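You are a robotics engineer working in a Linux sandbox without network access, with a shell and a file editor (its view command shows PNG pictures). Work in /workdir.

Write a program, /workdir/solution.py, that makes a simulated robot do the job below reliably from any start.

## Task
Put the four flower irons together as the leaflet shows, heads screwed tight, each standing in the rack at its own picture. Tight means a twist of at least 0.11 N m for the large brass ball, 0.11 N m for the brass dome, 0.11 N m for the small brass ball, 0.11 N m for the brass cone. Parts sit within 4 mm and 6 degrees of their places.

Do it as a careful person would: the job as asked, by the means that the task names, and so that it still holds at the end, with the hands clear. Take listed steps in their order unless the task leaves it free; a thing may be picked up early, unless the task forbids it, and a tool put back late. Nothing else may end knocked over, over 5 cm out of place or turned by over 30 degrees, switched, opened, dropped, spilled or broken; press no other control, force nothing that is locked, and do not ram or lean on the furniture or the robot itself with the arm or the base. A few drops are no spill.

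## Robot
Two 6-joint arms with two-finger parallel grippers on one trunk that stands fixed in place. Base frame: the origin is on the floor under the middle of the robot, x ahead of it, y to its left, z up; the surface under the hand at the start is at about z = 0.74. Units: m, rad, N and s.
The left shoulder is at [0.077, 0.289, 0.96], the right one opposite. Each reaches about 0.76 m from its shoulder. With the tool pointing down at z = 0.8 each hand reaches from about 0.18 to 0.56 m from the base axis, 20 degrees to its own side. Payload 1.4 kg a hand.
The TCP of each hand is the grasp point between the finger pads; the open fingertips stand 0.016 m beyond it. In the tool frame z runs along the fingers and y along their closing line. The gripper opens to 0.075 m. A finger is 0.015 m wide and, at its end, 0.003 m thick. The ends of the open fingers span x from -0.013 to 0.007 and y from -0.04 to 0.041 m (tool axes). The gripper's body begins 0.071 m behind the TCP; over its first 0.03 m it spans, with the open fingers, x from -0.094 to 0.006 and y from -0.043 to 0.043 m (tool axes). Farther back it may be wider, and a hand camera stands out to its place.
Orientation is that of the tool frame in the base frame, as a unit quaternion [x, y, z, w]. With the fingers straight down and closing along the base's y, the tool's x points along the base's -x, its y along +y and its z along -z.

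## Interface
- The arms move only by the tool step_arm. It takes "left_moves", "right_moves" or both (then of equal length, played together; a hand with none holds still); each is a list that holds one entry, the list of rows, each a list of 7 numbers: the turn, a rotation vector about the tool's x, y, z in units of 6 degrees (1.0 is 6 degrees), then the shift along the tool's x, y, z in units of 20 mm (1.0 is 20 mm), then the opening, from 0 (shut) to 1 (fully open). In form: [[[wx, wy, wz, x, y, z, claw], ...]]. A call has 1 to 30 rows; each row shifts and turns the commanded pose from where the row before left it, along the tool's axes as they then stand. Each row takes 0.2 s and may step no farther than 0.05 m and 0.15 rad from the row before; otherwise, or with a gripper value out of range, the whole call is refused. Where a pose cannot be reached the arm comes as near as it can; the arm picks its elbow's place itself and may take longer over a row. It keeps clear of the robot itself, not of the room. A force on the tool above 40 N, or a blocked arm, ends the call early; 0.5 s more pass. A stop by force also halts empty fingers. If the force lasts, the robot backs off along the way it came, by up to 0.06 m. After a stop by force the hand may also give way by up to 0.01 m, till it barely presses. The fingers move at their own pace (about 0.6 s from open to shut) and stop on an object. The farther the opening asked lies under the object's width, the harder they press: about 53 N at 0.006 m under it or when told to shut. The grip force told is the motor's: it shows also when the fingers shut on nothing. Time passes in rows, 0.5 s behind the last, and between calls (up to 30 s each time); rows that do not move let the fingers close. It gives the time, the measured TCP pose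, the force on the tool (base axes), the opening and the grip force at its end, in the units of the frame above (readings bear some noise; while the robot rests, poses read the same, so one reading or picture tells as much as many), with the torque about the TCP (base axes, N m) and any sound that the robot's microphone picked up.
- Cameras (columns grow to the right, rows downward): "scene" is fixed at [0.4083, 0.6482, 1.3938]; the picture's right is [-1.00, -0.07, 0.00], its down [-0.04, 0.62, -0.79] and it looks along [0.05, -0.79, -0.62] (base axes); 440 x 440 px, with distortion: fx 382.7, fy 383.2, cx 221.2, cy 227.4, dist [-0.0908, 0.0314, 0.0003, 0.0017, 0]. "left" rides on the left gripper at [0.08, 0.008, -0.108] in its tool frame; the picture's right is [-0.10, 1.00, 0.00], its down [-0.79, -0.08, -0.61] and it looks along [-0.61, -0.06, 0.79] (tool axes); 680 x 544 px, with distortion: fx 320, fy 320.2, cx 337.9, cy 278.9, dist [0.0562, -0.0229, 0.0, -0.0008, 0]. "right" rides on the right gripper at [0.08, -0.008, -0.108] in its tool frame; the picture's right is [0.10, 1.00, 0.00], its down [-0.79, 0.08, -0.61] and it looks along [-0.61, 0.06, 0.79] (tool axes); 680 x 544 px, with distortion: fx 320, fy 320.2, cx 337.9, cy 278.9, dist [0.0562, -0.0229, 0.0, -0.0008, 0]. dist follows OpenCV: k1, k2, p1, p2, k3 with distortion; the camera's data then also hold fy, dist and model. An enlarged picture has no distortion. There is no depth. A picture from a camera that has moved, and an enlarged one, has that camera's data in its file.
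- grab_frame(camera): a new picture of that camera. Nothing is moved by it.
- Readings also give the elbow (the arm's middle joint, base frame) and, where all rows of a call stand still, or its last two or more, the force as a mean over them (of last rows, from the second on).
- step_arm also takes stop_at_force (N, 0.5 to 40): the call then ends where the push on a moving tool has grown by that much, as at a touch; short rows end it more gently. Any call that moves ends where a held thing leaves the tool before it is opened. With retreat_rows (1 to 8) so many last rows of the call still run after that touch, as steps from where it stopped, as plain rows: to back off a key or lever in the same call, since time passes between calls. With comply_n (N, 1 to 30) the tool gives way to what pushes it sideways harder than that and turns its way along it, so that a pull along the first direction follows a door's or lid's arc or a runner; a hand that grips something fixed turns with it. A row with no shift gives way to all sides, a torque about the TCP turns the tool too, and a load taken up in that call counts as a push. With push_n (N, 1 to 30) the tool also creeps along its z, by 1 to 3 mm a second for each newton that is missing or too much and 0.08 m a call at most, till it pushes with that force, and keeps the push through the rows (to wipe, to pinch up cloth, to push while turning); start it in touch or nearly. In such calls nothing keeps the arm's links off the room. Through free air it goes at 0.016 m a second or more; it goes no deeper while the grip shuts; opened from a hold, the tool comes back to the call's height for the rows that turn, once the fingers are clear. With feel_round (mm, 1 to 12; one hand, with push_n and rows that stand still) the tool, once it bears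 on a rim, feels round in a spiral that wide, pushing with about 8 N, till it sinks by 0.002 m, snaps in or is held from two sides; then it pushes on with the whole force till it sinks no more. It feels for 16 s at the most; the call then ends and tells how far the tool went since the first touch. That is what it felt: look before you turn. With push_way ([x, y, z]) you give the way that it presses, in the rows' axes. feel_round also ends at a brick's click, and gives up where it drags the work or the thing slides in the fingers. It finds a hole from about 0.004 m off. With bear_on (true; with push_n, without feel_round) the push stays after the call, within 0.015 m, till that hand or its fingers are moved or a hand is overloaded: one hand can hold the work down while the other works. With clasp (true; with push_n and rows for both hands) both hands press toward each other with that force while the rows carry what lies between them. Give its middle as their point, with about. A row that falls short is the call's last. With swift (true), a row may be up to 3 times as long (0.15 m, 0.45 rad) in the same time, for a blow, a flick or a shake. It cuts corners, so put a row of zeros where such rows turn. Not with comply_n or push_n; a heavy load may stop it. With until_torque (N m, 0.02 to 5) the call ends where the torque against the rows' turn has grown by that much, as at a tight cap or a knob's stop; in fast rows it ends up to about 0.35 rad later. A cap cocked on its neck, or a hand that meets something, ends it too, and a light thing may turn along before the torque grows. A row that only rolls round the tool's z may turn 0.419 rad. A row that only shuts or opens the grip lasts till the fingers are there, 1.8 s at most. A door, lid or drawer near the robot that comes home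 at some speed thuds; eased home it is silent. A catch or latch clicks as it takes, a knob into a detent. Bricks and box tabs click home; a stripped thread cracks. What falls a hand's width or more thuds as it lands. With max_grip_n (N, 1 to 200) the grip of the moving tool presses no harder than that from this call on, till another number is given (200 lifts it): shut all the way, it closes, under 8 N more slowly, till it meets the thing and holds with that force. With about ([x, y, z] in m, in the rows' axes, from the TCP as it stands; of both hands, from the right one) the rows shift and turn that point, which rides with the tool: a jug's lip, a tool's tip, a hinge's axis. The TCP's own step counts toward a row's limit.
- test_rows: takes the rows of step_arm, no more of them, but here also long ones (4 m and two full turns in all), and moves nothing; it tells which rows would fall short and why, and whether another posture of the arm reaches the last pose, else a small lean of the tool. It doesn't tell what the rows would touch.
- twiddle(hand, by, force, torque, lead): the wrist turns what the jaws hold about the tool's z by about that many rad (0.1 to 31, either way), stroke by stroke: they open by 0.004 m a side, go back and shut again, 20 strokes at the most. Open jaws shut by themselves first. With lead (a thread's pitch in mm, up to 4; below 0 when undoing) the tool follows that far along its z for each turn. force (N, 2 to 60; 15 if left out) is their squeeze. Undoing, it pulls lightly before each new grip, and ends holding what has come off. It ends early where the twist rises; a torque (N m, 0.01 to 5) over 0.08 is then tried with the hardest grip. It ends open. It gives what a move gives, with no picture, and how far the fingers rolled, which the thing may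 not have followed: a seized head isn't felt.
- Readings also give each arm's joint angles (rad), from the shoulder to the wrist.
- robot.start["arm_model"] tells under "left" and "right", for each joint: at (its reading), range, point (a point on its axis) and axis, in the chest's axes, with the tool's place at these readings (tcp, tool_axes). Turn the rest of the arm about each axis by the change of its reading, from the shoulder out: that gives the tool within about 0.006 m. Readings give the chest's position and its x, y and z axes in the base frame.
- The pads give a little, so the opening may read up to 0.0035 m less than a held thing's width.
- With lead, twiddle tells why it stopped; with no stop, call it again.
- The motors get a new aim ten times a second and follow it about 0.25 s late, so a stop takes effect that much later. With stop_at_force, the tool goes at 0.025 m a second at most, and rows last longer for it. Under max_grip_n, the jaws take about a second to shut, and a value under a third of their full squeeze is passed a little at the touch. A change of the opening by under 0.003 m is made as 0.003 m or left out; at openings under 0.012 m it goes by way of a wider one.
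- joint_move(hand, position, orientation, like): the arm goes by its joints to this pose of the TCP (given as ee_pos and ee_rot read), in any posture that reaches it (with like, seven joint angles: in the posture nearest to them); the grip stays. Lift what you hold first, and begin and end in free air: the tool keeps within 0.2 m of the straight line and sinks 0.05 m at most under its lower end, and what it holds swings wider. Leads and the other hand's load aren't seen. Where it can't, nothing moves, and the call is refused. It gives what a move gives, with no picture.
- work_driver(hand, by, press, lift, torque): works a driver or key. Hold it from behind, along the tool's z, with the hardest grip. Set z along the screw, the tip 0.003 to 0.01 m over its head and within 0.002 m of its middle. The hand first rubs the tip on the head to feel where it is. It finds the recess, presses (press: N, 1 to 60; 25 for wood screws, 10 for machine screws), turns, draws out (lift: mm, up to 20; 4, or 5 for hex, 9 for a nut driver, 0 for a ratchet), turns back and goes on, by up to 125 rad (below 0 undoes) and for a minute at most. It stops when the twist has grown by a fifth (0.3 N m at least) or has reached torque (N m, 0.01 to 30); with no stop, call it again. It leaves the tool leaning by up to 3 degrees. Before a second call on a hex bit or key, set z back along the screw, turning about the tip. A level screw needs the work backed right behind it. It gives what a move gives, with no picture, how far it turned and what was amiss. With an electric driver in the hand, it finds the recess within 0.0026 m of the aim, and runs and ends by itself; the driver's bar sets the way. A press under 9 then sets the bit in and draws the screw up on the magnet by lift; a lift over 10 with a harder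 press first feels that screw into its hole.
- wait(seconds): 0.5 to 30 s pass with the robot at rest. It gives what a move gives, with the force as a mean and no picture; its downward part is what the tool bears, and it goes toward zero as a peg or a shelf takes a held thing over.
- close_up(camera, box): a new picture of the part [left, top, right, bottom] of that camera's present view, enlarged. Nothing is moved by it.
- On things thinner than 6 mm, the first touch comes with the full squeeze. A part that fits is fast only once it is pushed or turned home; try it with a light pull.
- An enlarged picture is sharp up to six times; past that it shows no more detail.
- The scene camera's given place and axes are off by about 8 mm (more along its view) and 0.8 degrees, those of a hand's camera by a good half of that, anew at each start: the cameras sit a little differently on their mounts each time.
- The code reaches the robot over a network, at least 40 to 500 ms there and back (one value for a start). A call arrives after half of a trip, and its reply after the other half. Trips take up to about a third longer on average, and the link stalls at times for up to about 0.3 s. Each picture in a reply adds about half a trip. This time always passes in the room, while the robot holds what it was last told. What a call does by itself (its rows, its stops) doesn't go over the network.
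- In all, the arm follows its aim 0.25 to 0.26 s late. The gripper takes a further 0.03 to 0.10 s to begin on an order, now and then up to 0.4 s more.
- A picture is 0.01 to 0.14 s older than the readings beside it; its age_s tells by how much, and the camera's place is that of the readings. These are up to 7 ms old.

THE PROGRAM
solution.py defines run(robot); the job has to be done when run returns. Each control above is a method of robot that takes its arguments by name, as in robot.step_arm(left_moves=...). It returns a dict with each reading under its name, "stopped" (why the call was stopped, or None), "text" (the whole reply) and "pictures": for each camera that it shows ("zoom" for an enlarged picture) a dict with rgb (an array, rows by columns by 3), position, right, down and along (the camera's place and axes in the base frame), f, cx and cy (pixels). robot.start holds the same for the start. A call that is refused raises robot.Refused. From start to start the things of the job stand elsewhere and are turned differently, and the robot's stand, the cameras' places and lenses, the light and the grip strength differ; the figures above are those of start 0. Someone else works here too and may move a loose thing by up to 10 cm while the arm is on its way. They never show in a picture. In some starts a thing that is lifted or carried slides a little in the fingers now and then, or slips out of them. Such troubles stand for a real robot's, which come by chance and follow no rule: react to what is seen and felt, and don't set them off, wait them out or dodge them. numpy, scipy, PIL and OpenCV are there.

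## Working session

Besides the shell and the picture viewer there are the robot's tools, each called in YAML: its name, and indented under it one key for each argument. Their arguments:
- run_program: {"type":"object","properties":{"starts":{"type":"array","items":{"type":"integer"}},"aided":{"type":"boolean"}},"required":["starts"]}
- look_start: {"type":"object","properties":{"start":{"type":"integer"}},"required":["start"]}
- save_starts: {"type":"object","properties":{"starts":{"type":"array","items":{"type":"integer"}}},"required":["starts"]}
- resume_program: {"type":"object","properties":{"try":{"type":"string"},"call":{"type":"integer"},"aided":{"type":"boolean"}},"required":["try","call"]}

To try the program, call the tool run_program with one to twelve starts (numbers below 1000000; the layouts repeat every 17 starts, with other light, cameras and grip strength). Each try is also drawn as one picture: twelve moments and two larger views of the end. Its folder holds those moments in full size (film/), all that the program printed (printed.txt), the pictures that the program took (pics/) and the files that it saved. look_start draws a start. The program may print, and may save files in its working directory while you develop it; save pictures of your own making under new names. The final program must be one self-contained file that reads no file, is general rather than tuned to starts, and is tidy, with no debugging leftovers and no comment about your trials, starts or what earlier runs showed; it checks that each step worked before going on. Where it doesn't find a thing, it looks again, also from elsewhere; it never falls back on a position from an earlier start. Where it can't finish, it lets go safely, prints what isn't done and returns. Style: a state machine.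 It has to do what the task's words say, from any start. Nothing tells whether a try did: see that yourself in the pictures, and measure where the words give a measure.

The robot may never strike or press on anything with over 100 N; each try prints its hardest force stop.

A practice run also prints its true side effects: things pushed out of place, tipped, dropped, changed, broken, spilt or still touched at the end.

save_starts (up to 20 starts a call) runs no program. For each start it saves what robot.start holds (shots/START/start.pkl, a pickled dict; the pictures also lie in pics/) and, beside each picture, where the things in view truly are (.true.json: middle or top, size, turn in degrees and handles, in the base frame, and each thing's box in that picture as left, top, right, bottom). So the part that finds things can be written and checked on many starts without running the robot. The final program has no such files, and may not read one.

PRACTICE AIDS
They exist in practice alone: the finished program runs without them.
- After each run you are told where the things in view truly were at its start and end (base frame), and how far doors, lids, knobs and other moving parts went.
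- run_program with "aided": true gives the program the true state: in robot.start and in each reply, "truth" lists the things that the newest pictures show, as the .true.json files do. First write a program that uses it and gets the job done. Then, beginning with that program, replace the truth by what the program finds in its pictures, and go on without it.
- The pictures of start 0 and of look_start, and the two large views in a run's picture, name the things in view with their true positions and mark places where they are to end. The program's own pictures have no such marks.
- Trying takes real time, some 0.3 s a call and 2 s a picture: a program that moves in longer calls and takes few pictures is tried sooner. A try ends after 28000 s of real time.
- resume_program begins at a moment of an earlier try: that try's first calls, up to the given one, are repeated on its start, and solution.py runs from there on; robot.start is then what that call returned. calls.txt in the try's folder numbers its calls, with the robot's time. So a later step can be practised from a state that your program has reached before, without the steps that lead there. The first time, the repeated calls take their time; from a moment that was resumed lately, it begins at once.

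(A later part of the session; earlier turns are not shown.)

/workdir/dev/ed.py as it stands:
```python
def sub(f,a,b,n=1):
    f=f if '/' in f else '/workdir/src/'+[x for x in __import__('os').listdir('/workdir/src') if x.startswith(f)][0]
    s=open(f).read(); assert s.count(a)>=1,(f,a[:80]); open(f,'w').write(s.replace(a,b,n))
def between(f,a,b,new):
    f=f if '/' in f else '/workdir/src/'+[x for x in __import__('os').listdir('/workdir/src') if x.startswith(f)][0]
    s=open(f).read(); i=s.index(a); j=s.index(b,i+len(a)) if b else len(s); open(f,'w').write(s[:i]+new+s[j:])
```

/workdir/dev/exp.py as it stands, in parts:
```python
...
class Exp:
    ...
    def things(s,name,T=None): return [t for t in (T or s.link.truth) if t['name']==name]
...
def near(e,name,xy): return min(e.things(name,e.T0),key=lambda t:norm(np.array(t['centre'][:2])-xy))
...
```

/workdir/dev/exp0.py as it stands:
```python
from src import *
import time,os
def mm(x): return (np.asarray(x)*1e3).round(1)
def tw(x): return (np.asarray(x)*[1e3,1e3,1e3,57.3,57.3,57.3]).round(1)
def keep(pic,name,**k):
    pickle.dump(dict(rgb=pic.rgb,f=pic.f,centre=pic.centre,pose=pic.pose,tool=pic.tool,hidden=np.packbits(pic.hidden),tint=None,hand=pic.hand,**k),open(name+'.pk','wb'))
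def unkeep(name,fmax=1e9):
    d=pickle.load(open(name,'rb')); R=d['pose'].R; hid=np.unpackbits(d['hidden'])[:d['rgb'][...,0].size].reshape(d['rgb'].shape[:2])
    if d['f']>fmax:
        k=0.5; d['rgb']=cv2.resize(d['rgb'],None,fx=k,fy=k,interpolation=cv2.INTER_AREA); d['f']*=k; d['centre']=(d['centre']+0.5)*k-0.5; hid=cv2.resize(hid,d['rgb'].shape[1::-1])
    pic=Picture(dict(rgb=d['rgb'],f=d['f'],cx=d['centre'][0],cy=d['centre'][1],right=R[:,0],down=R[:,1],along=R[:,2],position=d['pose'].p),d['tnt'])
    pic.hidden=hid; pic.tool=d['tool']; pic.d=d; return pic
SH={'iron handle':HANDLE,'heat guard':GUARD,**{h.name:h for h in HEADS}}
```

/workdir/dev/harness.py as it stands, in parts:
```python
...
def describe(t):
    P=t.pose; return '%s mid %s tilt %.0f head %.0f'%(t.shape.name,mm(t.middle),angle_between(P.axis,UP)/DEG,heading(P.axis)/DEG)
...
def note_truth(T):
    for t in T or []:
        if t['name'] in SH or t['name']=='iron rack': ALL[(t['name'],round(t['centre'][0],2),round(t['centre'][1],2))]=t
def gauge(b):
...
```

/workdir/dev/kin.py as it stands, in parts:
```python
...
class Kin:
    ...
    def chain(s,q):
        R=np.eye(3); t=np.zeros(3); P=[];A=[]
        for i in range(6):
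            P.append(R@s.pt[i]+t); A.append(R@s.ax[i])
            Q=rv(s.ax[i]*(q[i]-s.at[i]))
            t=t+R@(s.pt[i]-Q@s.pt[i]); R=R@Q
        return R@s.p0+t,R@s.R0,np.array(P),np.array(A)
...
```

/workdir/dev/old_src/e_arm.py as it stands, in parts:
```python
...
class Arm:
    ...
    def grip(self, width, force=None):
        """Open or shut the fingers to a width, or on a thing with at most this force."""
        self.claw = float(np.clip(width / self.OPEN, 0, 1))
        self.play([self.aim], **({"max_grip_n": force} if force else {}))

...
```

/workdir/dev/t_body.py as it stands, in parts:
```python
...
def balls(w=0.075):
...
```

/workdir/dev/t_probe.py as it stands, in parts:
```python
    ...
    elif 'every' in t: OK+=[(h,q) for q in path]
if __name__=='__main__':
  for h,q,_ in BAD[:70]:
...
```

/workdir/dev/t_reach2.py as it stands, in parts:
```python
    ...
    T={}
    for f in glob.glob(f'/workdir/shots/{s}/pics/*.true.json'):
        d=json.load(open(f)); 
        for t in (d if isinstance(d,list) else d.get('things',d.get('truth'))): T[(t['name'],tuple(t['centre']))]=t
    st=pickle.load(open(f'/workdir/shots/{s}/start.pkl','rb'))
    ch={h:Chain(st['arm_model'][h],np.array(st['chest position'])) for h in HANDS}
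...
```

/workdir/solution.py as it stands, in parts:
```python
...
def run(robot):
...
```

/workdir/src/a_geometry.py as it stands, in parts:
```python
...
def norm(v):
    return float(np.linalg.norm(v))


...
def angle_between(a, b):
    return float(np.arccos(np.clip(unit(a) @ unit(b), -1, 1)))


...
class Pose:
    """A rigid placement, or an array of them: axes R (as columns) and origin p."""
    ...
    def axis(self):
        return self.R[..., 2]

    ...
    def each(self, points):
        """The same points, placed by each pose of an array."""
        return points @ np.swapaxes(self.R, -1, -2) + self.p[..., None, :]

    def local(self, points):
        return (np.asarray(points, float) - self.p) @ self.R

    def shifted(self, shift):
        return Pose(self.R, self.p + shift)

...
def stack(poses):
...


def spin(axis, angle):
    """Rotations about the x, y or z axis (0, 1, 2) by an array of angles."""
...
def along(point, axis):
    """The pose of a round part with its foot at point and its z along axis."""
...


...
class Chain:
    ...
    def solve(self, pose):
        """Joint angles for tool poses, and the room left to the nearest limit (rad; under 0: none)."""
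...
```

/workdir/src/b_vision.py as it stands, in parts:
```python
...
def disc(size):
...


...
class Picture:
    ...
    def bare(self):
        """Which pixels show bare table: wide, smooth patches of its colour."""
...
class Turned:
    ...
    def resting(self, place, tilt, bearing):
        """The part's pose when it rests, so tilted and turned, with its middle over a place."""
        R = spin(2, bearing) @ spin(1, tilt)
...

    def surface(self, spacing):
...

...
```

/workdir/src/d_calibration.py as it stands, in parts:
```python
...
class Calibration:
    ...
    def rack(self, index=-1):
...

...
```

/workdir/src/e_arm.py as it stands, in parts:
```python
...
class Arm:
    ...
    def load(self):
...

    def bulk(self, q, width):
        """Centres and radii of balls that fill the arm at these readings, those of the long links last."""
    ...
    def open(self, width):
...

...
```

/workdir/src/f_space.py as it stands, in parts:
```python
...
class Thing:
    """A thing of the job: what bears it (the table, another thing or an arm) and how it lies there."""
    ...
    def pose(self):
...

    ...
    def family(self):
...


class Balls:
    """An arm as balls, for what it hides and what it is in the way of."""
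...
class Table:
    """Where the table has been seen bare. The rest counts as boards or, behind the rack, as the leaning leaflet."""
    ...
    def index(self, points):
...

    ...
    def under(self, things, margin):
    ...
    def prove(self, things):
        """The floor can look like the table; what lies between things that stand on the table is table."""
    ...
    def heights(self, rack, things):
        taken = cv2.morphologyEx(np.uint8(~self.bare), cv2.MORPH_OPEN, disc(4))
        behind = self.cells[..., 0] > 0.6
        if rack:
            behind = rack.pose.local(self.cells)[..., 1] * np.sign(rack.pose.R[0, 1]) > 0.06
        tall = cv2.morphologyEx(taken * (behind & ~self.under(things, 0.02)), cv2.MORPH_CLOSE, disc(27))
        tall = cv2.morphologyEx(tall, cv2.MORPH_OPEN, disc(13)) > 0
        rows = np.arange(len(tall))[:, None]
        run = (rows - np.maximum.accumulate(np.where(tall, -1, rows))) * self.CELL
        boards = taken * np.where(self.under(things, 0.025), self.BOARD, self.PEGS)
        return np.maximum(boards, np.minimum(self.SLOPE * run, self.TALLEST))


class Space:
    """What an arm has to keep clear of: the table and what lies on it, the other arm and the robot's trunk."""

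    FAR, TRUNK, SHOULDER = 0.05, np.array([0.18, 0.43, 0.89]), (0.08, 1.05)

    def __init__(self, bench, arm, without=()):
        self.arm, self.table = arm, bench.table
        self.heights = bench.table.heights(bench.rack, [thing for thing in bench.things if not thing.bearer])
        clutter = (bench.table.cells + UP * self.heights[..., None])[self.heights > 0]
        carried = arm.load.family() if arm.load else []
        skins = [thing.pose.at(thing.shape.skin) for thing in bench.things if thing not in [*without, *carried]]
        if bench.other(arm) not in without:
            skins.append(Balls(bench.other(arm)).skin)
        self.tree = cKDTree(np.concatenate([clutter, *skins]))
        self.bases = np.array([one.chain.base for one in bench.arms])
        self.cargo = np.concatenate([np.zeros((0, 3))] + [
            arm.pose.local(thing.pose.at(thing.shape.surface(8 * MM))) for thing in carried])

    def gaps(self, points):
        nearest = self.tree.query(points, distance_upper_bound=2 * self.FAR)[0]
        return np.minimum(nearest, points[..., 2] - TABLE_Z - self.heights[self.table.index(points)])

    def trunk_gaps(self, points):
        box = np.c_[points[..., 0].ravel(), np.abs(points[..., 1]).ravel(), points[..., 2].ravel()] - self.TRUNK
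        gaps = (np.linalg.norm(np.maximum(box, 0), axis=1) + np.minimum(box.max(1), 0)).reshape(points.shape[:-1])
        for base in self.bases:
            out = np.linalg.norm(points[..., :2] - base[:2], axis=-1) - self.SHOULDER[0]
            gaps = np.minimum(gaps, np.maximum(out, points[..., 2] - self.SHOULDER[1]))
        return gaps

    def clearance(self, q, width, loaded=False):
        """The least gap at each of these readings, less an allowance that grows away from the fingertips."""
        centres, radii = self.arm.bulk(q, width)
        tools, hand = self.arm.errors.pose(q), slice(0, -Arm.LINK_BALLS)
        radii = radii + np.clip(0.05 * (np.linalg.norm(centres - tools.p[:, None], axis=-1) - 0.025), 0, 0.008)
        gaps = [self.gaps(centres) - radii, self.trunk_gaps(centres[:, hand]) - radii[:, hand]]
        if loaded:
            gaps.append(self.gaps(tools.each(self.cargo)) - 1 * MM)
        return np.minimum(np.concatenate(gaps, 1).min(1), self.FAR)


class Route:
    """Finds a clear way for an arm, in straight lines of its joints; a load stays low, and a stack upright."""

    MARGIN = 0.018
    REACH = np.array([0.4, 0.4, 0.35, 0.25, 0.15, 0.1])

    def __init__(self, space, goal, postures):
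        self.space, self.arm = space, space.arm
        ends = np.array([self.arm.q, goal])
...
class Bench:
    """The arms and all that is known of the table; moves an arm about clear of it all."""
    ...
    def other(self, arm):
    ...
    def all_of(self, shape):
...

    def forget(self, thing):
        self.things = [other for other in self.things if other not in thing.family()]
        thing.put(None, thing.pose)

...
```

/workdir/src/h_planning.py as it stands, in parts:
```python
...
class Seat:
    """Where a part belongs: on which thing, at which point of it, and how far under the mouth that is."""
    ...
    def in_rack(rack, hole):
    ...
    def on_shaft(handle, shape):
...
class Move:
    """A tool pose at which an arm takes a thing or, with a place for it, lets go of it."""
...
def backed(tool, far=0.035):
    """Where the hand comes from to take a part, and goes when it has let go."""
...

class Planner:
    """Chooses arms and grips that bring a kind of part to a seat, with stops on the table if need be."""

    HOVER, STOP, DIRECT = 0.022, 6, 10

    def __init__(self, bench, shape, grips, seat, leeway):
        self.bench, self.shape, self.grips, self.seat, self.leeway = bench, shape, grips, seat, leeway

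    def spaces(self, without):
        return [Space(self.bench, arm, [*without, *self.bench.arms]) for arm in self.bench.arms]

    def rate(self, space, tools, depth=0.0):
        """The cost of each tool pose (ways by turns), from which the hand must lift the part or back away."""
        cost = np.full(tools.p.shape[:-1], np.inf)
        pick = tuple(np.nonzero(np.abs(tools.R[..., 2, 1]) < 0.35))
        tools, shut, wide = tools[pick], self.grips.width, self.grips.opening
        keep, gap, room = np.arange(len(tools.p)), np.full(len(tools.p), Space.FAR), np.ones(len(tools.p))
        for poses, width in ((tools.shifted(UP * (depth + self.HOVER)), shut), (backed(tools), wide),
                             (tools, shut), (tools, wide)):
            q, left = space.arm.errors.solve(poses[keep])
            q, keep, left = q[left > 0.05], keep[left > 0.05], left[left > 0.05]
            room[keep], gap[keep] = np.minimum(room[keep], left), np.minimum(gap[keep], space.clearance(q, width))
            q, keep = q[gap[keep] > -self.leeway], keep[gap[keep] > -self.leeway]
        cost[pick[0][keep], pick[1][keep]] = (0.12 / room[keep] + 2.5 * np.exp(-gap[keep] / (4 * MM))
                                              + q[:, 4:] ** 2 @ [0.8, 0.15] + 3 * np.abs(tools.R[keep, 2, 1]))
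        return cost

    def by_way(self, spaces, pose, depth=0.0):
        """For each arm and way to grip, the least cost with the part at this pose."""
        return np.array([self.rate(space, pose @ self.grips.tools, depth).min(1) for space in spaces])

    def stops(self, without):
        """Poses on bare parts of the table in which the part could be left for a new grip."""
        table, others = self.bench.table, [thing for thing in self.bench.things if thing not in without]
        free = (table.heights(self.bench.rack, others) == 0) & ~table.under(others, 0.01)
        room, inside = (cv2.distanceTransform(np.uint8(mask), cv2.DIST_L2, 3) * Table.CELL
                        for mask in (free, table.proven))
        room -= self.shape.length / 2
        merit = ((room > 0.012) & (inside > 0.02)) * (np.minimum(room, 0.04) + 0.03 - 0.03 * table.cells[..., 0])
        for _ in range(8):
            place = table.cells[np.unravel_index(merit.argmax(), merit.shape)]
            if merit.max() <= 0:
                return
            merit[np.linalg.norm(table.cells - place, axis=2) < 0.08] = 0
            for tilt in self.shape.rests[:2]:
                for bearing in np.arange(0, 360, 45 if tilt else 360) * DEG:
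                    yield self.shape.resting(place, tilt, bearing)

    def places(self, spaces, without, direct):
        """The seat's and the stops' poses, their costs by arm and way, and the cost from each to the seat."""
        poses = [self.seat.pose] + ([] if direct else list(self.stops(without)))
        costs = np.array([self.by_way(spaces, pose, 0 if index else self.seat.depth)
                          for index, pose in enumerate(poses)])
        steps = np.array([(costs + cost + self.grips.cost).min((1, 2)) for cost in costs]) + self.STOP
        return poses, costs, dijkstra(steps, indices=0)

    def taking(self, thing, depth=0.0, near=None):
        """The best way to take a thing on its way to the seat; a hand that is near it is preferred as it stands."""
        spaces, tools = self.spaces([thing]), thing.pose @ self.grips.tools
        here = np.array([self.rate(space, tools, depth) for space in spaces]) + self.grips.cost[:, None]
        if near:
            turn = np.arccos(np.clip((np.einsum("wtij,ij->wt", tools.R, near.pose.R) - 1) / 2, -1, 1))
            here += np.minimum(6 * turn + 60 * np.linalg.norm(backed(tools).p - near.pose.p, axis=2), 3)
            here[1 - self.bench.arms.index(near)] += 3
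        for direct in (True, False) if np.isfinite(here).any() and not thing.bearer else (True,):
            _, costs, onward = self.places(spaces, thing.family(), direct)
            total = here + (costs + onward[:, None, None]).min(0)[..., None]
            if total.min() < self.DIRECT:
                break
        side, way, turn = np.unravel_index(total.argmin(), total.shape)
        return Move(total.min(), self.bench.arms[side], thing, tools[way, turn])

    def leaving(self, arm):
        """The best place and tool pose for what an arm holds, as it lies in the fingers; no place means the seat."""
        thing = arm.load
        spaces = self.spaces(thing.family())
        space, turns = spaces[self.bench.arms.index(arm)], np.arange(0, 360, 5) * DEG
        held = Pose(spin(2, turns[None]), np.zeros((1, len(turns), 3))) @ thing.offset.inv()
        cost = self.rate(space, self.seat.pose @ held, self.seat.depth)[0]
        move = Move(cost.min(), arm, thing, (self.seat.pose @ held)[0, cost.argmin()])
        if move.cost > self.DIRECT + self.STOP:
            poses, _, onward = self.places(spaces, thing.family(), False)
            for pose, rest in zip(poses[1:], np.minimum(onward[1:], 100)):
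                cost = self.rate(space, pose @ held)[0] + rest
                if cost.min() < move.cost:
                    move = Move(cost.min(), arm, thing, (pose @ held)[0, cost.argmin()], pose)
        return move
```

View /workdir/m1.png

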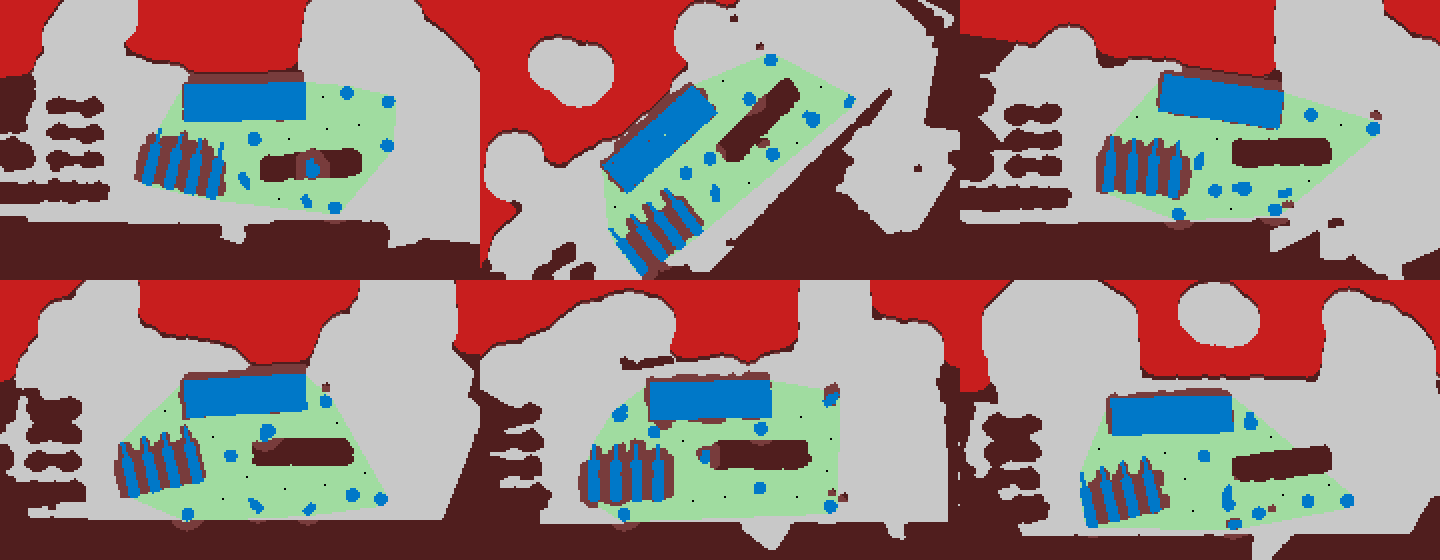

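```bash
cd /workdir; cat > dev/t_plan.py <<'E'
from harness import *
class Stub: pass
def truth_bench(s,rng):
    r=Stub(); r.start=pickle.load(open(f'/workdir/shots/{s}/start.pkl','rb')); b=Bench(r); T={}
    for f in glob.glob(f'/workdir/shots/{s}/pics/*.true.json'):
        J=json.load(open(f)); J=J if isinstance(J,list) else J.get('things',J)
        for t in J: T[(t['name'],*t['centre'][:2])]=t
    T=list(T.values()); b.table.bare[:]=True; C=b.table.cells
    for t in T:
        P=Pose(spin(2,t['yaw']*DEG),t['centre'][:2]+[0.74])
        if t['name']=='iron rack': b.rack=Thing(RACK,P); b.things.insert(0,b.rack)
        elif t['name'] in SH:
            sh=SH[t['name']]; tilt=sh.rests[np.abs(sh.rests-t['tilt']*DEG).argmin()]
            Q=sh.resting(P.p,tilt,(t['yaw']+90)*DEG if sh is HANDLE else rng.uniform(-np.pi,np.pi))
            up=t['centre'][2]-Q.at(sh.middle)[2]; b.things.append(Thing(sh,Q.shifted(UP*up*(up>0.003))))
        else: b.table.bare&=~(np.abs(P.local(C)[...,:2])<np.array(t['size'][:2])/2+0.005).all(-1)
    b.table.bare&=~(b.rack.pose.local(C)[...,1]*np.sign(b.rack.pose.R[0,1])>0.08); b.table.prove(b.things)
    return b
def info(a,tool,thing_pose):
    q,room=a.errors.solve(tool); L=thing_pose.inv()@tool
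    return '%s sl%+.0f d%.0f r%.2f'%(a.name[0],np.sign(-L.R[2,0]+1e-9)*angle_between(L.axis,-UP)/DEG,1e3*norm(L.p[:2])/max(np.hypot(*L.axis[:2]),.2),room)
def do(b,things,grips,seat,log):
    for hop in range(4):
        t0=time.time(); pl=Planner(b,things[0].shape,grips,seat,2*MM)
        m=min((pl.taking(t) for t in things),key=lambda m:m.cost)
        if not np.isfinite(m.cost): log.append('%s FAIL'%things[0].shape.name); things[0].put(seat.bearer,seat.pose); return
        a=m.arm; a.q=a.errors.solve(m.tool)[0]; i1=info(a,m.tool,m.thing.pose); m.thing.put(a,m.thing.pose); n=pl.leaving(a)
        log.append('%s %.1f [%s]>%s %.0fs'%(m.thing.shape.name.replace('brass ','')[:5],m.cost,i1,'stop' if n.place else 'seat',time.time()-t0))
        if n.place: m.thing.put(None,n.place); things=[m.thing]
        else: m.thing.put(seat.bearer,seat.pose); return
    log.append('LOOP'); m.thing.put(seat.bearer,seat.pose)
if __name__=='__main__':
  for s in map(int,sys.argv[1:]):
    b=truth_bench(s%17,np.random.default_rng(s)); log=[]; loose=lambda sh:[t for t in b.all_of(sh) if not t.bearer]
    for k in range(4):
        if loose(HANDLE): do(b,loose(HANDLE),HANDLE.grips,Seat.in_rack(b.rack,k),log)
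        else: b.things.append(Thing(HANDLE,Pose())); b.things[-1].put(b.rack,Seat.in_rack(b.rack,k).pose)
    H=[Seat.in_rack(b.rack,k).occupant for k in range(4)]
    for k in range(4):
        if loose(GUARD): do(b,loose(GUARD),GUARD.grips,Seat.on_shaft(H[k],GUARD),log)
    for k in range(4):
        if loose(HEADS[k]): do(b,loose(HEADS[k]),HEADS[k].grips,Seat.on_shaft(H[k],HEADS[k]),log)
        seat=Seat.in_rack(b.rack,k); m=Planner(b,HANDLE,IRON_GRIPS,seat,2*MM).taking(H[k],seat.depth)
        log.append('IRON %.1f [%s]'%(m.cost,info(m.arm,m.tool,H[k].pose)))
    print(s,' | '.join(log),flush=True)
E
cd dev; (python3 t_plan.py 0 1 2 > /tmp/p1.txt 2>&1 &) ; python3 t_plan.py 6 7 9 > /tmp/p2.txt 2>&1; sleep 5; cat /tmp/p1.txt /tmp/p2.txt
```

```text
0 handl 4.8 [l sl+82 d10 r0.28]>seat 8s | handl 5.0 [l sl+82 d10 r0.24]>seat 6s | handl 6.1 [l sl+86 d10 r0.33]>seat 4s | handle FAIL | guard 1.5 [l sl+50 d4 r1.00]>seat 41s | guard 1.6 [r sl+50 d4 r1.18]>seat 3s | guard 1.6 [r sl+50 d4 r0.73]>seat 2s | guard 1.5 [r sl+40 d4 r1.10]>seat 1s | large 1.9 [r sl+70 d6 r0.55]>seat 2s | IRON 2.7 [r sl+70 d12 r0.96] | dome 1.1 [l sl+50 d3 r1.17]>seat 2s | IRON 3.1 [r sl+68 d12 r0.98] | small 3.1 [r sl+80 d9 r0.82]>seat 1s | IRON 2.5 [l sl+70 d12 r0.92] | cone 6.7 [l sl+90 d11 r0.13]>seat 1s | IRON 3.2 [r sl+70 d12 r0.84]
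1 handl 2.3 [l sl+54 d11 r0.75]>seat 9s | handl 2.7 [l sl+62 d11 r0.67]>seat 6s | handl 3.3 [l sl+70 d11 r0.86]>seat 3s | handl 5.2 [l sl+62 d10 r0.82]>seat 1s | guard 1.4 [l sl+40 d4 r1.13]>seat 6s | guard 1.4 [l sl+40 d4 r0.82]>seat 4s | guard 1.7 [l sl+50 d4 r0.34]>seat 2s | guard 2.1 [r sl+50 d4 r0.28]>seat 0s | large 2.2 [r sl+80 d6 r0.27]>seat 3s | IRON 2.9 [r sl+70 d12 r0.97] | dome 1.1 [l sl+40 d6 r0.73]>seat 3s | IRON 2.8 [r sl+68 d12 r0.93] | small 4.6 [r sl+60 d9 r0.14]>seat 1s | IRON 2.4 [r sl+70 d12 r0.85] | cone 3.6 [r sl+90 d9 r0.49]>seat 1s | IRON 2.4 [r sl+70 d12 r0.87]
2 handl 4.4 [l sl+82 d10 r0.32]>seat 8s | handl 4.6 [l sl+82 d10 r0.38]>seat 5s | handl 5.3 [l sl+82 d10 r0.16]>seat 4s | handle FAIL | guard 1.6 [l sl+50 d4 r1.20]>seat 5s | guard 1.6 [r sl+50 d4 r1.04]>seat 4s | guard 1.5 [r sl+50 d4 r0.71]>seat 3s | guard 1.5 [r sl+40 d4 r0.76]>seat 2s | large 1.5 [r sl+70 d6 r0.70]>seat 2s | IRON 2.8 [l sl+70 d12 r0.83] | dome 1.1 [r sl+50 d3 r0.97]>seat 2s | IRON 3.0 [r sl+68 d12 r0.89] | small 4.4 [r sl+60 d9 r0.17]>seat 2s | IRON 2.6 [l sl+70 d12 r0.95] | cone 4.8 [l sl+80 d9 r0.11]>seat 1s | IRON 4.5 [r sl+65 d12 r0.74]
6 handl 1.9 [l sl+66 d11 r0.64]>seat 12s | handl 2.0 [l sl+66 d11 r0.61]>seat 6s | handl 2.0 [l sl+66 d11 r0.57]>seat 4s | handl 4.7 [l sl+66 d10 r0.64]>seat 2s | guard 1.4 [r sl+40 d4 r0.92]>seat 7s | guard 1.4 [l sl+40 d4 r1.18]>seat 5s | guard 1.5 [l sl+50 d4 r0.89]>seat 3s | guard 2.3 [l sl+30 d4 r0.66]>seat 2s | large 3.8 [r sl-50 d6 r1.20]>seat 3s | IRON 2.8 [l sl+70 d12 r0.65] | dome 1.9 [r sl+40 d3 r0.25]>seat 3s | IRON 3.0 [r sl+68 d12 r0.73] | small 3.2 [r sl+70 d9 r0.70]>seat 2s | IRON 2.6 [l sl+70 d12 r0.44] | cone 3.8 [r sl+90 d9 r0.55]>seat 2s | IRON 2.8 [l sl+70 d12 r0.40]
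7 handl 2.1 [l sl+66 d11 r0.55]>seat 9s | handl 2.2 [l sl+66 d11 r0.53]>seat 5s | handl 2.1 [l sl+66 d11 r0.54]>seat 3s | handl 6.8 [l sl+82 d10 r0.86]>seat 1s | guard 1.4 [r sl+40 d4 r1.18]>seat 7s | guard 1.5 [l sl+40 d4 r1.27]>seat 5s | guard 1.5 [l sl+50 d4 r0.91]>seat 3s | guard FAIL | large brass ball FAIL | IRON 2.7 [r sl+70 d12 r0.61] | dome 1.6 [r sl+50 d3 r0.31]>seat 3s | IRON 3.4 [l sl+68 d12 r0.57] | small 7.1 [l sl+90 d9 r0.06]>seat 2s | IRON 3.0 [l sl+70 d12 r0.48] | cone 7.3 [r sl+100 d11 r0.53]>seat 2s | IRON 2.8 [l sl+70 d12 r0.41]
9 handl 2.4 [r sl+66 d11 r0.50]>seat 13s | handl 2.9 [l sl+70 d11 r0.24]>seat 7s | handl 4.4 [l sl+82 d10 r0.45]>seat 5s | handl 5.9 [l sl+86 d10 r0.60]>seat 2s | guard 1.4 [l sl+40 d4 r1.27]>seat 6s | guard 1.5 [r sl+40 d4 r0.89]>seat 5s | guard 1.5 [r sl+40 d4 r0.68]>seat 3s | guard 1.9 [r sl+30 d4 r0.45]>seat 1s | large 1.5 [r sl+70 d6 r0.83]>seat 2s | IRON 2.7 [r sl+70 d12 r0.70] | dome 1.1 [r sl+50 d3 r0.68]>seat 2s | IRON 2.9 [r sl+68 d12 r0.67] | small 15.5 [r sl-100 d11 r0.63]>stop 41s | small 3.3 [l sl+80 d9 r0.55]>seat 2s | IRON 2.7 [r sl+70 d12 r0.60] | cone 4.3 [r sl+80 d9 r0.21]>seat 2s | IRON 2.7 [l sl+70 d12 r0.79]
```

```bash
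cd /workdir/dev; cat > t_why.py <<'E'
from t_plan import *
def why(b,thing,grips,pose,depth,tag):
    for a in b.arms:
        sp=Space(b,a,[thing,*b.arms]); T=pose@grips.tools; lev=np.abs(T.R[...,2,1])<0.35; Tl=T[lev]
        q,r0=a.errors.solve(Tl); r1=a.errors.solve(Tl.shifted(UP*(depth+0.022)))[1]; r2=a.errors.solve(backed(Tl))[1]
        r=np.minimum(np.minimum(r0,r1),r2); ok=r>0.05
        g=np.minimum(sp.clearance(q[ok],grips.width),sp.clearance(q[ok],grips.opening)) if ok.any() else np.array([-1])
        c=Planner(b,thing.shape,grips,None,2*MM).rate(sp,T,depth).min(1); L=grips.tools[:,0]
        sl=np.round(np.sign(-L.R[:,2,0]+1e-9)*np.arccos(-L.R[:,2,2])/DEG).astype(int)
        print(tag,a.name,'room',r0.max().round(2),r.max().round(2),'n',ok.sum(),'gap',mm(g.max()),'slants',sorted(set(sl[np.isfinite(c)].tolist())))
if __name__=='__main__':
  for s in (0,2):
    b=truth_bench(s,np.random.default_rng(s))
    for t in b.all_of(HANDLE): why(b,t,HANDLE.grips,t.pose,0,describe(t))
    for k in (0,3): why(b,t,HANDLE.grips,Seat.in_rack(b.rack,k).pose,0.0355,'hole%d'%k)
  b=truth_bench(7,np.random.default_rng(7))
  for t in b.all_of(GUARD)+b.all_of(HEADS[0]): why(b,t,t.shape.grips,t.pose,0,describe(t))
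E
python3 t_why.py | cut -c1-220
```

```text
handle mid [459. 218. 757.] tilt 90 head -12 left room 1.23 1.15 n 126 gap 3.5 slants [74, 78, 82, 86, 90, 94, 98, 102, 106, 110, 114, 118, 122, 126]
handle mid [459. 218. 757.] tilt 90 head -12 right room 0.02 0.02 n 0 gap -1000.0 slants []
handle mid [448. 164. 757.] tilt 90 head -12 left room 1.25 1.2 n 124 gap 3.5 slants [74, 78, 82, 86, 90, 94, 98, 102, 106, 110, 114, 118, 122, 126]
handle mid [448. 164. 757.] tilt 90 head -12 right room 0.63 0.62 n 44 gap -0.7 slants [-126, -122, -118, -114, -110, -106, -102]
handle mid [438. 113. 757.] tilt 90 head -12 left room 1.25 1.23 n 119 gap 3.5 slants [78, 82, 86, 90, 94, 98, 102, 106, 110, 114, 118, 122, 126]
handle mid [438. 113. 757.] tilt 90 head -12 right room 1.01 0.99 n 83 gap 3.0 slants [-126, -122, -118, -114, -110, -106, -102, -98, 98, 102, 106, 110, 114, 118, 122, 126]
handle mid [427.  59. 757.] tilt 90 head -12 left room 1.29 1.25 n 113 gap 3.5 slants [78, 82, 86, 90, 94, 98, 102, 106, 110, 114, 118, 122, 126]
handle mid [427.  59. 757.] tilt 90 head -12 right room 1.11 1.11 n 106 gap 2.8 slants [-126, -122, -118, -114, -110, -106, -102, -98, 82, 86, 90, 94, 98, 102, 106, 110, 114, 118, 122, 126]
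hole0 left room 1.35 1.28 n 278 gap 47.5 slants [-66, -62, -58, -54, 54, 58, 62, 66, 70, 74, 78, 82, 86]
hole0 right room 1.04 1.0 n 252 gap 47.5 slants [54, 58, 62, 66, 70, 74, 78, 82, 86]
hole3 left room 0.95 0.91 n 230 gap 47.4 slants [54, 58, 62, 66, 70, 74, 78, 82, 86]
hole3 right room 1.32 1.25 n 289 gap 47.5 slants [-66, -62, -58, -54, 54, 58, 62, 66, 70, 74, 78, 82, 86]
handle mid [449. 218. 757.] tilt 90 head -6 left room 1.21 1.17 n 132 gap 3.5 slants [74, 78, 82, 86, 90, 94, 98, 102, 106, 110, 114, 118, 122, 126]
handle mid [449. 218. 757.] tilt 90 head -6 right room 0.17 0.15 n 12 gap -4.2 slants []
handle mid [443. 164. 757.] tilt 90 head -6 left room 1.22 1.19 n 128 gap 3.5 slants [74, 78, 82, 86, 90, 94, 98, 102, 106, 110, 114, 118, 122, 126]
handle mid [443. 164. 757.] tilt 90 head -6 right room 0.76 0.74 n 29 gap 2.0 slants [-126, -122, -118, -114, 118]
handle mid [438. 112. 757.] tilt 90 head -6 left room 1.27 1.19 n 122 gap 3.5 slants [74, 78, 82, 86, 90, 94, 98, 102, 106, 110, 114, 118, 122, 126]
handle mid [438. 112. 757.] tilt 90 head -6 right room 1.1 1.08 n 37 gap 1.8 slants [102, 106, 110, 114, 118, 122, 126]
handle mid [433.  57. 757.] tilt 90 head -6 left room 1.3 1.25 n 109 gap 3.5 slants [78, 82, 86, 90, 94, 98, 102, 106, 110, 114, 118, 122, 126]
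handle mid [433.  57. 757.] tilt 90 head -6 right room 1.21 1.2 n 67 gap 2.8 slants [86, 90, 94, 98, 102, 106, 110, 114, 118, 122, 126]
hole0 left room 1.25 1.2 n 266 gap 47.5 slants [54, 58, 62, 66, 70, 74, 78, 82, 86]
hole0 right room 1.07 1.04 n 261 gap 47.4 slants [54, 58, 62, 66, 70, 74, 78, 82, 86]
hole3 left room 0.81 0.8 n 195 gap 47.4 slants [58, 62, 66, 70, 74, 78, 82, 86]
hole3 right room 1.2 1.13 n 287 gap 47.4 slants [-78, -74, -70, -66, -62, -58, -54, 54, 58, 62, 66, 70, 74, 78, 82]
guard mid [ 550. -313.  757.] tilt 0 head 0 left room -0.29 -0.29 n 0 gap -1000.0 slants []
guard mid [ 550. -313.  757.] tilt 0 head 0 right room 1.31 1.29 n 410 gap -137.6 slants []
guard mid [ 250. -168.  757.] tilt 0 head 0 left room 1.27 1.26 n 385 gap 18.2 slants [-40, -30, -20, -10, 10, 20, 30, 40, 50]
guard mid [ 250. -168.  757.] tilt 0 head 0 right room 0.9 0.81 n 593 gap 19.0 slants [-40, -30, -20, -10, 0, 10, 20, 30, 40, 50]
guard mid [480. -37. 757.] tilt 0 head 0 left room 1.24 1.24 n 262 gap 18.4 slants [-40, -30, -20, -10, 0, 20, 30, 40, 50]
guard mid [480. -37. 757.] tilt 0 head 0 right room 1.29 1.28 n 401 gap 19.0 slants [-30, -20, -10, 0, 10, 20, 30, 40, 50]
guard mid [ 442. -182.  757.] tilt 0 head 0 left room 1.06 1.06 n 135 gap 16.7 slants [40, 50]
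guard mid [ 442. -182.  757.] tilt 0 head 0 right room 1.16 1.13 n 508 gap 19.0 slants [-40, -30, -20, -10, 0, 10, 20, 30, 40, 50]
large brass ball mid [557.  -63.  754.3] tilt 73 head -72 left room 0.99 0.99 n 28 gap -74.8 slants []
large brass ball mid [557.  -63.  754.3] tilt 73 head -72 right room 0.64 0.62 n 120 gap -72.4 slants []
```

```bash
cd /workdir/dev; cat > t_prof2.py <<'E'
from t_plan import *
import cProfile,pstats
b=truth_bench(9,np.random.default_rng(9))
k=2; H=Thing(HANDLE,Pose()); b.things.append(H); H.put(b.rack,Seat.in_rack(b.rack,k).pose)
pl=Planner(b,HEADS[k],HEADS[k].grips,Seat.on_shaft(H,HEADS[k]),2*MM); t=b.all_of(HEADS[k])[0]
cProfile.run('pl.taking(t)','/tmp/prof'); pstats.Stats('/tmp/prof').sort_stats('cumtime').print_stats(14)
t0=time.time(); s=Space(b,b.arms[0]); print(time.time()-t0,s.tree.n)
E
python3 t_prof2.py | cut -c1-150 | tail -24
```

```text
         831641 function calls (831528 primitive calls) in 31.850 seconds

   Ordered by: cumulative time
   List reduced from 245 to 14 due to restriction <14>

   ncalls  tottime  percall  cumtime  percall filename:lineno(function)
        1    0.000    0.000   31.850   31.850 {built-in method builtins.exec}
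        1    0.000    0.000   31.850   31.850 <string>:1(<module>)
        1    0.000    0.000   31.850   31.850 /workdir/src/h_planning.py:98(taking)
      132    0.050    0.000   31.735    0.240 /workdir/src/h_planning.py:53(rate)
        2    0.001    0.001   31.661   15.831 /workdir/src/h_planning.py:90(places)
       65    0.001    0.000   31.636    0.487 /workdir/src/h_planning.py:69(by_way)
      528    0.080    0.000   30.745    0.058 /workdir/src/f_space.py:127(clearance)
      528   28.596    0.054   28.806    0.055 /workdir/src/f_space.py:115(gaps)
      528    0.008    0.000    0.906    0.002 /workdir/src/d_calibration.py:34(solve)
      528    0.219    0.000    0.799    0.002 /workdir/src/f_space.py:119(trunk_gaps)
     3696    0.235    0.000    0.755    0.000 /workdir/src/a_geometry.py:184(frames)
     1584    0.026    0.000    0.727    0.000 /workdir/src/d_calibration.py:18(offsets)
     1584    0.088    0.000    0.672    0.000 /workdir/src/a_geometry.py:229(loads)
     8881    0.668    0.000    0.668    0.000 {method 'reduce' of 'numpy.ufunc' objects}


0.02127218246459961 42722
```

```bash
cd /workdir/dev; cat > t_prof2.py <<'E'
from t_plan import *
b=truth_bench(9,np.random.default_rng(9)); a=b.arms[1]; s=Space(b,a); t=b.all_of(HEADS[2])[0]
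T=along(t.middle,UP)@HEADS[2].grips.tools; q,r=a.errors.solve(T); q=q[r>0.05]; C,R=a.bulk(q,0.03); print(C.shape)
for kw in (dict(),dict(balanced_tree=False,compact_nodes=False),dict(balanced_tree=False,compact_nodes=False,leafsize=64),dict(balanced_tree=False,leafsize=64)):
    tr=cKDTree(s.tree.data,**kw)
    for ub in (0.1,0.06,0.03):
      for eps in (0,0.05):
        t0=time.time(); tr.query(C,distance_upper_bound=ub,eps=eps); print(kw,ub,eps,'%.3f'%(time.time()-t0))
E
python3 t_prof2.py
```

```text
(1300, 77, 3)
{} 0.1 0 0.253
{} 0.1 0.05 0.232
{} 0.06 0 0.155
{} 0.06 0.05 0.144
{} 0.03 0 0.085
{} 0.03 0.05 0.080
{'balanced_tree': False, 'compact_nodes': False} 0.1 0 0.104
{'balanced_tree': False, 'compact_nodes': False} 0.1 0.05 0.082
{'balanced_tree': False, 'compact_nodes': False} 0.06 0 0.068
{'balanced_tree': False, 'compact_nodes': False} 0.06 0.05 0.059
{'balanced_tree': False, 'compact_nodes': False} 0.03 0 0.040
{'balanced_tree': False, 'compact_nodes': False} 0.03 0.05 0.037
{'balanced_tree': False, 'compact_nodes': False, 'leafsize': 64} 0.1 0 0.088
{'balanced_tree': False, 'compact_nodes': False, 'leafsize': 64} 0.1 0.05 0.074
{'balanced_tree': False, 'compact_nodes': False, 'leafsize': 64} 0.06 0 0.061
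{'balanced_tree': False, 'compact_nodes': False, 'leafsize': 64} 0.06 0.05 0.053
{'balanced_tree': False, 'compact_nodes': False, 'leafsize': 64} 0.03 0 0.038
{'balanced_tree': False, 'compact_nodes': False, 'leafsize': 64} 0.03 0.05 0.037
{'balanced_tree': False, 'leafsize': 64} 0.1 0 0.166
{'balanced_tree': False, 'leafsize': 64} 0.1 0.05 0.157
{'balanced_tree': False, 'leafsize': 64} 0.06 0 0.115
{'balanced_tree': False, 'leafsize': 64} 0.06 0.05 0.109
{'balanced_tree': False, 'leafsize': 64} 0.03 0 0.073
{'balanced_tree': False, 'leafsize': 64} 0.03 0.05 0.070
```

```bash
cd /workdir; cat > /tmp/e.py <<'E'
import sys; sys.path.insert(0,'/workdir/dev')
from ed import *
between('f_','class Space:','class Route:','''class Space:
    """What an arm has to keep clear of: the table and what lies on it, the other arm and the robot's trunk."""

    FAR, TRUNK, SHOULDER = 0.05, np.array([0.18, 0.43, 0.89]), (0.08, 1.05)

    def __init__(self, bench, arm, without=()):
        self.arm, self.table, self.heights = arm, bench.table, bench.heights()
        clutter = (bench.table.cells + UP * self.heights[..., None])[self.heights > 0]
        carried = arm.load.family() if arm.load else []
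        skins = [thing.pose.at(thing.shape.skin) for thing in bench.things if thing not in [*without, *carried]]
        if bench.other(arm) not in without:
            skins.append(Balls(bench.other(arm)).skin)
        self.tree = cKDTree(np.concatenate([clutter, *skins]), 64, compact_nodes=False, balanced_tree=False)
        self.bases = np.array([one.chain.base for one in bench.arms])
        self.cargo = np.concatenate([np.zeros((0, 3))] + [
            arm.pose.local(thing.pose.at(thing.shape.surface(8 * MM))) for thing in carried])

    def gaps(self, centres, radii, far):
        """The least gap of each row of balls."""
        gaps = (centres[..., 2] - TABLE_Z - self.heights[self.table.index(centres)] - radii).min(1, initial=far)
        nearest = self.tree.query(centres[gaps > -0.01], distance_upper_bound=far + np.max(radii, initial=0))[0]
        gaps[gaps > -0.01] = np.minimum(gaps[gaps > -0.01], (nearest - radii[gaps > -0.01]).min(1, initial=far))
        return gaps

    def trunk_gaps(self, points):
        box = np.c_[points[..., 0].ravel(), np.abs(points[..., 1]).ravel(), points[..., 2].ravel()] - self.TRUNK
        gaps = (np.linalg.norm(np.maximum(box, 0), axis=1) + np.minimum(box.max(1), 0)).reshape(points.shape[:-1])
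        for base in self.bases:
            out = np.linalg.norm(points[..., :2] - base[:2], axis=-1) - self.SHOULDER[0]
            gaps = np.minimum(gaps, np.maximum(out, points[..., 2] - self.SHOULDER[1]))
        return gaps

    def clearance(self, q, width, loaded=False, far=FAR):
        """The least gap at each of these readings, less an allowance that grows away from the fingertips."""
        centres, radii = self.arm.bulk(q, width)
        tools, hand = self.arm.errors.pose(q), slice(0, -Arm.LINK_BALLS)
        radii = radii + np.clip(0.05 * (np.linalg.norm(centres - tools.p[:, None], axis=-1) - 0.025), 0, 0.008)
        gaps = np.minimum(self.gaps(centres, radii, far), (self.trunk_gaps(centres[:, hand]) - radii[:, hand]).min(1))
        if loaded:
            gaps = np.minimum(gaps, self.gaps(tools.each(self.cargo), np.full((len(q), len(self.cargo)), MM), far))
        return gaps


''')
sub('f_','''    def forget(self, thing):''','''    def heights(self):
        return self.table.heights(self.rack, [thing for thing in self.things if not thing.bearer])

    def forget(self, thing):''')
sub('f_',"tall = cv2.morphologyEx(tall, cv2.MORPH_OPEN, disc(13)) > 0","tall = cv2.morphologyEx(tall, cv2.MORPH_OPEN, disc(13)) > self.proven")
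between('h_','class Planner:','','''class Planner:
    """Chooses arms and grips that bring a kind of part to a seat, with stops on the table if need be."""

    HOVER, STOP, DIRECT = 0.022, 6, 10

    def __init__(self, bench, shape, grips, seat, leeway):
        self.bench, self.shape, self.grips, self.seat, self.leeway = bench, shape, grips, seat, leeway

    def spaces(self, without):
        return [Space(self.bench, arm, [*without, *self.bench.arms]) for arm in self.bench.arms]

    def rate(self, space, tools, depth=0.0):
        """The cost of each tool pose (ways by turns), from which the hand must lift the part or back away."""
        cost = np.full(tools.p.shape[:-1], np.inf)
        way, turn = np.nonzero(np.abs(tools.R[..., 2, 1]) < 0.35)
        tools, shut, wide = tools[way, turn], self.grips.width, self.grips.opening
        poses = stack([tools, tools, backed(tools), tools.shifted(UP * (depth + self.HOVER))])
        q, room = space.arm.errors.solve(poses)
        keep, gap = np.flatnonzero(room.min(0) > 0.05), np.ones(len(way))
        for readings, width in zip(q, (wide, shut, wide, shut)):
            gap[keep] = np.minimum(gap[keep], space.clearance(readings[keep], width, far=0.015))
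            keep = keep[gap[keep] > -self.leeway]
        cost[way[keep], turn[keep]] = (0.12 / room.min(0)[keep] + 2.5 * np.exp(-gap[keep] / (4 * MM))
                                       + q[0, keep, 4:] ** 2 @ [0.8, 0.15] + 3 * np.abs(tools.R[keep, 2, 1]))
        return cost

    def stops(self, without):
        """Poses on bare parts of the table in which the part could be left for a new grip."""
        table, others = self.bench.table, [thing for thing in self.bench.things if thing not in without]
        free = (self.bench.heights() == 0) & ~table.under(others, 0.01)
        room, inside = (cv2.distanceTransform(np.uint8(mask), cv2.DIST_L2, 3) * Table.CELL
                        for mask in (free, table.proven))
        merit = (room > 0.025) * (inside > 0.02) * (np.minimum(room, 0.06) + 0.03 - 0.03 * table.cells[..., 0])
        for _ in range(8):
            place = table.cells[np.unravel_index(merit.argmax(), merit.shape)]
            if merit.max() <= 0:
                return
            merit[np.linalg.norm(table.cells - place, axis=2) < 0.08] = 0
            for tilt in self.shape.rests[:2]:
                for bearing in np.arange(0, 360, 45 if tilt else 360) * DEG:
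                    pose = self.shape.resting(place, tilt, bearing)
                    if room[table.index(pose.at(self.shape.skin))].min() > 0.007:
                        yield pose

    def places(self, spaces, stops):
        """For the seat and these stops: the costs by arm and way to grip, and the cost from there to the seat."""
        costs = np.array([[self.rate(space, pose @ self.grips.tools, depth).min(1) for space in spaces]
                          for pose, depth in [(self.seat.pose, self.seat.depth), *((stop, 0) for stop in stops)]])
        steps = np.array([(costs + cost + self.grips.cost).min((1, 2)) for cost in costs]) + self.STOP
        return costs, dijkstra(steps, indices=0)

    def take(self, thing, near, direct):
        spaces, tools = self.spaces([thing]), thing.pose @ self.grips.tools
        here = np.array([self.rate(space, tools, self.seat.depth if thing.bearer else 0) for space in spaces])
        if near:
            turn = np.arccos(np.clip((np.einsum("wtij,ij->wt", tools.R, near.pose.R) - 1) / 2, -1, 1))
            here += np.minimum(6 * turn + 60 * np.linalg.norm(backed(tools).p - near.pose.p, axis=2), 3)
            here[1 - self.bench.arms.index(near)] += 3
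        costs, onward = self.places(spaces, [] if direct or np.isinf(here).all() else self.stops(thing.family()))
        total = here + ((costs + onward[:, None, None]).min(0) + self.grips.cost)[..., None]
        side, way, turn = np.unravel_index(total.argmin(), total.shape)
        return Move(total.min(), self.bench.arms[side], thing, tools[way, turn])

    def taking(self, things, near=None):
        """The best way to take one of these things toward the seat; a hand that is near is preferred as it stands."""
        moves = [self.take(thing, near, True) for thing in things]
        if min(move.cost for move in moves) > self.DIRECT + 2 * bool(near):
            moves += [self.take(thing, near, False) for thing in things if not thing.bearer]
        return min(moves, key=lambda move: move.cost)

    def leaving(self, arm):
        """The best place and tool pose for what an arm holds, as it lies in the fingers; no place means the seat."""
        thing = arm.load
        spaces = self.spaces(thing.family())
        space, turns = spaces[self.bench.arms.index(arm)], np.arange(0, 360, 5) * DEG
        held = Pose(spin(2, turns[None]), np.zeros((1, len(turns), 3))) @ thing.offset.inv()
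        cost = self.rate(space, self.seat.pose @ held, self.seat.depth)[0]
        move = Move(cost.min(), arm, thing, (self.seat.pose @ held)[0, cost.argmin()])
        if move.cost > self.DIRECT + self.STOP:
            stops = list(self.stops(thing.family()))
            for pose, rest in zip(stops, np.minimum(self.places(spaces, stops)[1][1:], 100)):
                cost = self.rate(space, pose @ held)[0] + rest
                if cost.min() < move.cost:
                    move = Move(cost.min(), arm, thing, (pose @ held)[0, cost.argmin()], pose)
        return move
''')
sub('/workdir/dev/t_plan.py',"m=min((pl.taking(t) for t in things),key=lambda m:m.cost)","m=pl.taking(things)")
sub('/workdir/dev/t_plan.py',".taking(H[k],seat.depth)",".taking([H[k]])")
sub('/workdir/dev/t_plan.py',"b.table.bare&=~(b.rack.pose.local(C)[...,1]*np.sign(b.rack.pose.R[0,1])>0.08)","L=b.rack.pose.local(C); b.table.bare&=~((L[...,1]*np.sign(b.rack.pose.R[0,1])>0.08)&(np.abs(L[...,0])<0.2))")
sub('/workdir/dev/t_plan.py',"""    for k in range(4):
        if loose(HANDLE)""","""    far=lambda sh:sorted(range(4),key=lambda k:-norm(Seat.in_rack(b.rack,k).pose.p-np.mean([t.middle for t in loose(sh)],0)))
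    for k in far(HANDLE):
        if loose(HANDLE)""")
sub('/workdir/dev/t_plan.py',"""    for k in range(4):
        if loose(GUARD)""","""    for k in far(GUARD):
        if loose(GUARD)""")
sub('/workdir/dev/t_plan.py',"""        log.append('%s %.1f [%s]>%s""","""        if m.cost>5.5 or n.place: log.append('%s %.1f [%s]>%s""")
sub('/workdir/dev/t_plan.py',"""        log.append('IRON""","""        if m.cost>4: log.append('IRON""")
E
python3 /tmp/e.py; cd dev;  (python3 t_plan.py 0 1 2 3 4 5 6 7 > /tmp/p1.txt 2>&1 &) ; python3 t_plan.py 8 9 10 11 12 13 14 15 16 > /tmp/p2.txt 2>&1; sleep 5; cat /tmp/p1.txt /tmp/p2.txt
```

```text
0 handl 6.2 [l sl+86 d10 r0.33]>seat 1s | handl 7.6 [l sl+86 d10 r0.16]>seat 0s | cone 6.7 [l sl+90 d11 r0.13]>seat 0s
1 
2 handl 8.3 [l sl+86 d10 r0.31]>seat 0s | IRON 4.5 [r sl+65 d12 r0.74]
3 large 7.5 [l sl+70 d11 r0.33]>seat 0s
4 brass dome FAIL
5 cone 6.1 [r sl-70 d9 r1.21]>seat 0s
6 
7 handl 6.4 [l sl+74 d10 r0.66]>seat 0s | small 7.1 [l sl+90 d9 r0.06]>seat 0s
8 large 5.5 [r sl+60 d9 r0.06]>seat 0s
9 small 15.5 [r sl-100 d11 r0.63]>stop 15s
10 
11 small 7.0 [l sl-60 d9 r1.16]>seat 0s | cone 6.7 [r sl-70 d9 r1.06]>seat 0s
12 handl 10.1 [r sl+98 d10 r0.42]>stop 8s | cone 5.8 [r sl-50 d9 r1.03]>seat 0s | IRON 4.1 [r sl+70 d12 r0.58]
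13 handl 7.1 [l sl+86 d10 r0.18]>seat 0s | cone 9.0 [r sl-60 d11 r0.42]>seat 0s | IRON 4.2 [r sl+68 d12 r0.57]
14 cone 15.8 [r sl+110 d11 r0.15]>stop 15s
15 handl 6.3 [l sl+86 d10 r0.22]>seat 1s | handl 8.7 [l sl+86 d10 r0.17]>seat 1s | handl 11.4 [r sl+98 d10 r0.50]>stop 3s | IRON 4.8 [r sl+70 d12 r0.48] | IRON 5.4 [r sl+65 d12 r0.93]
16 
```

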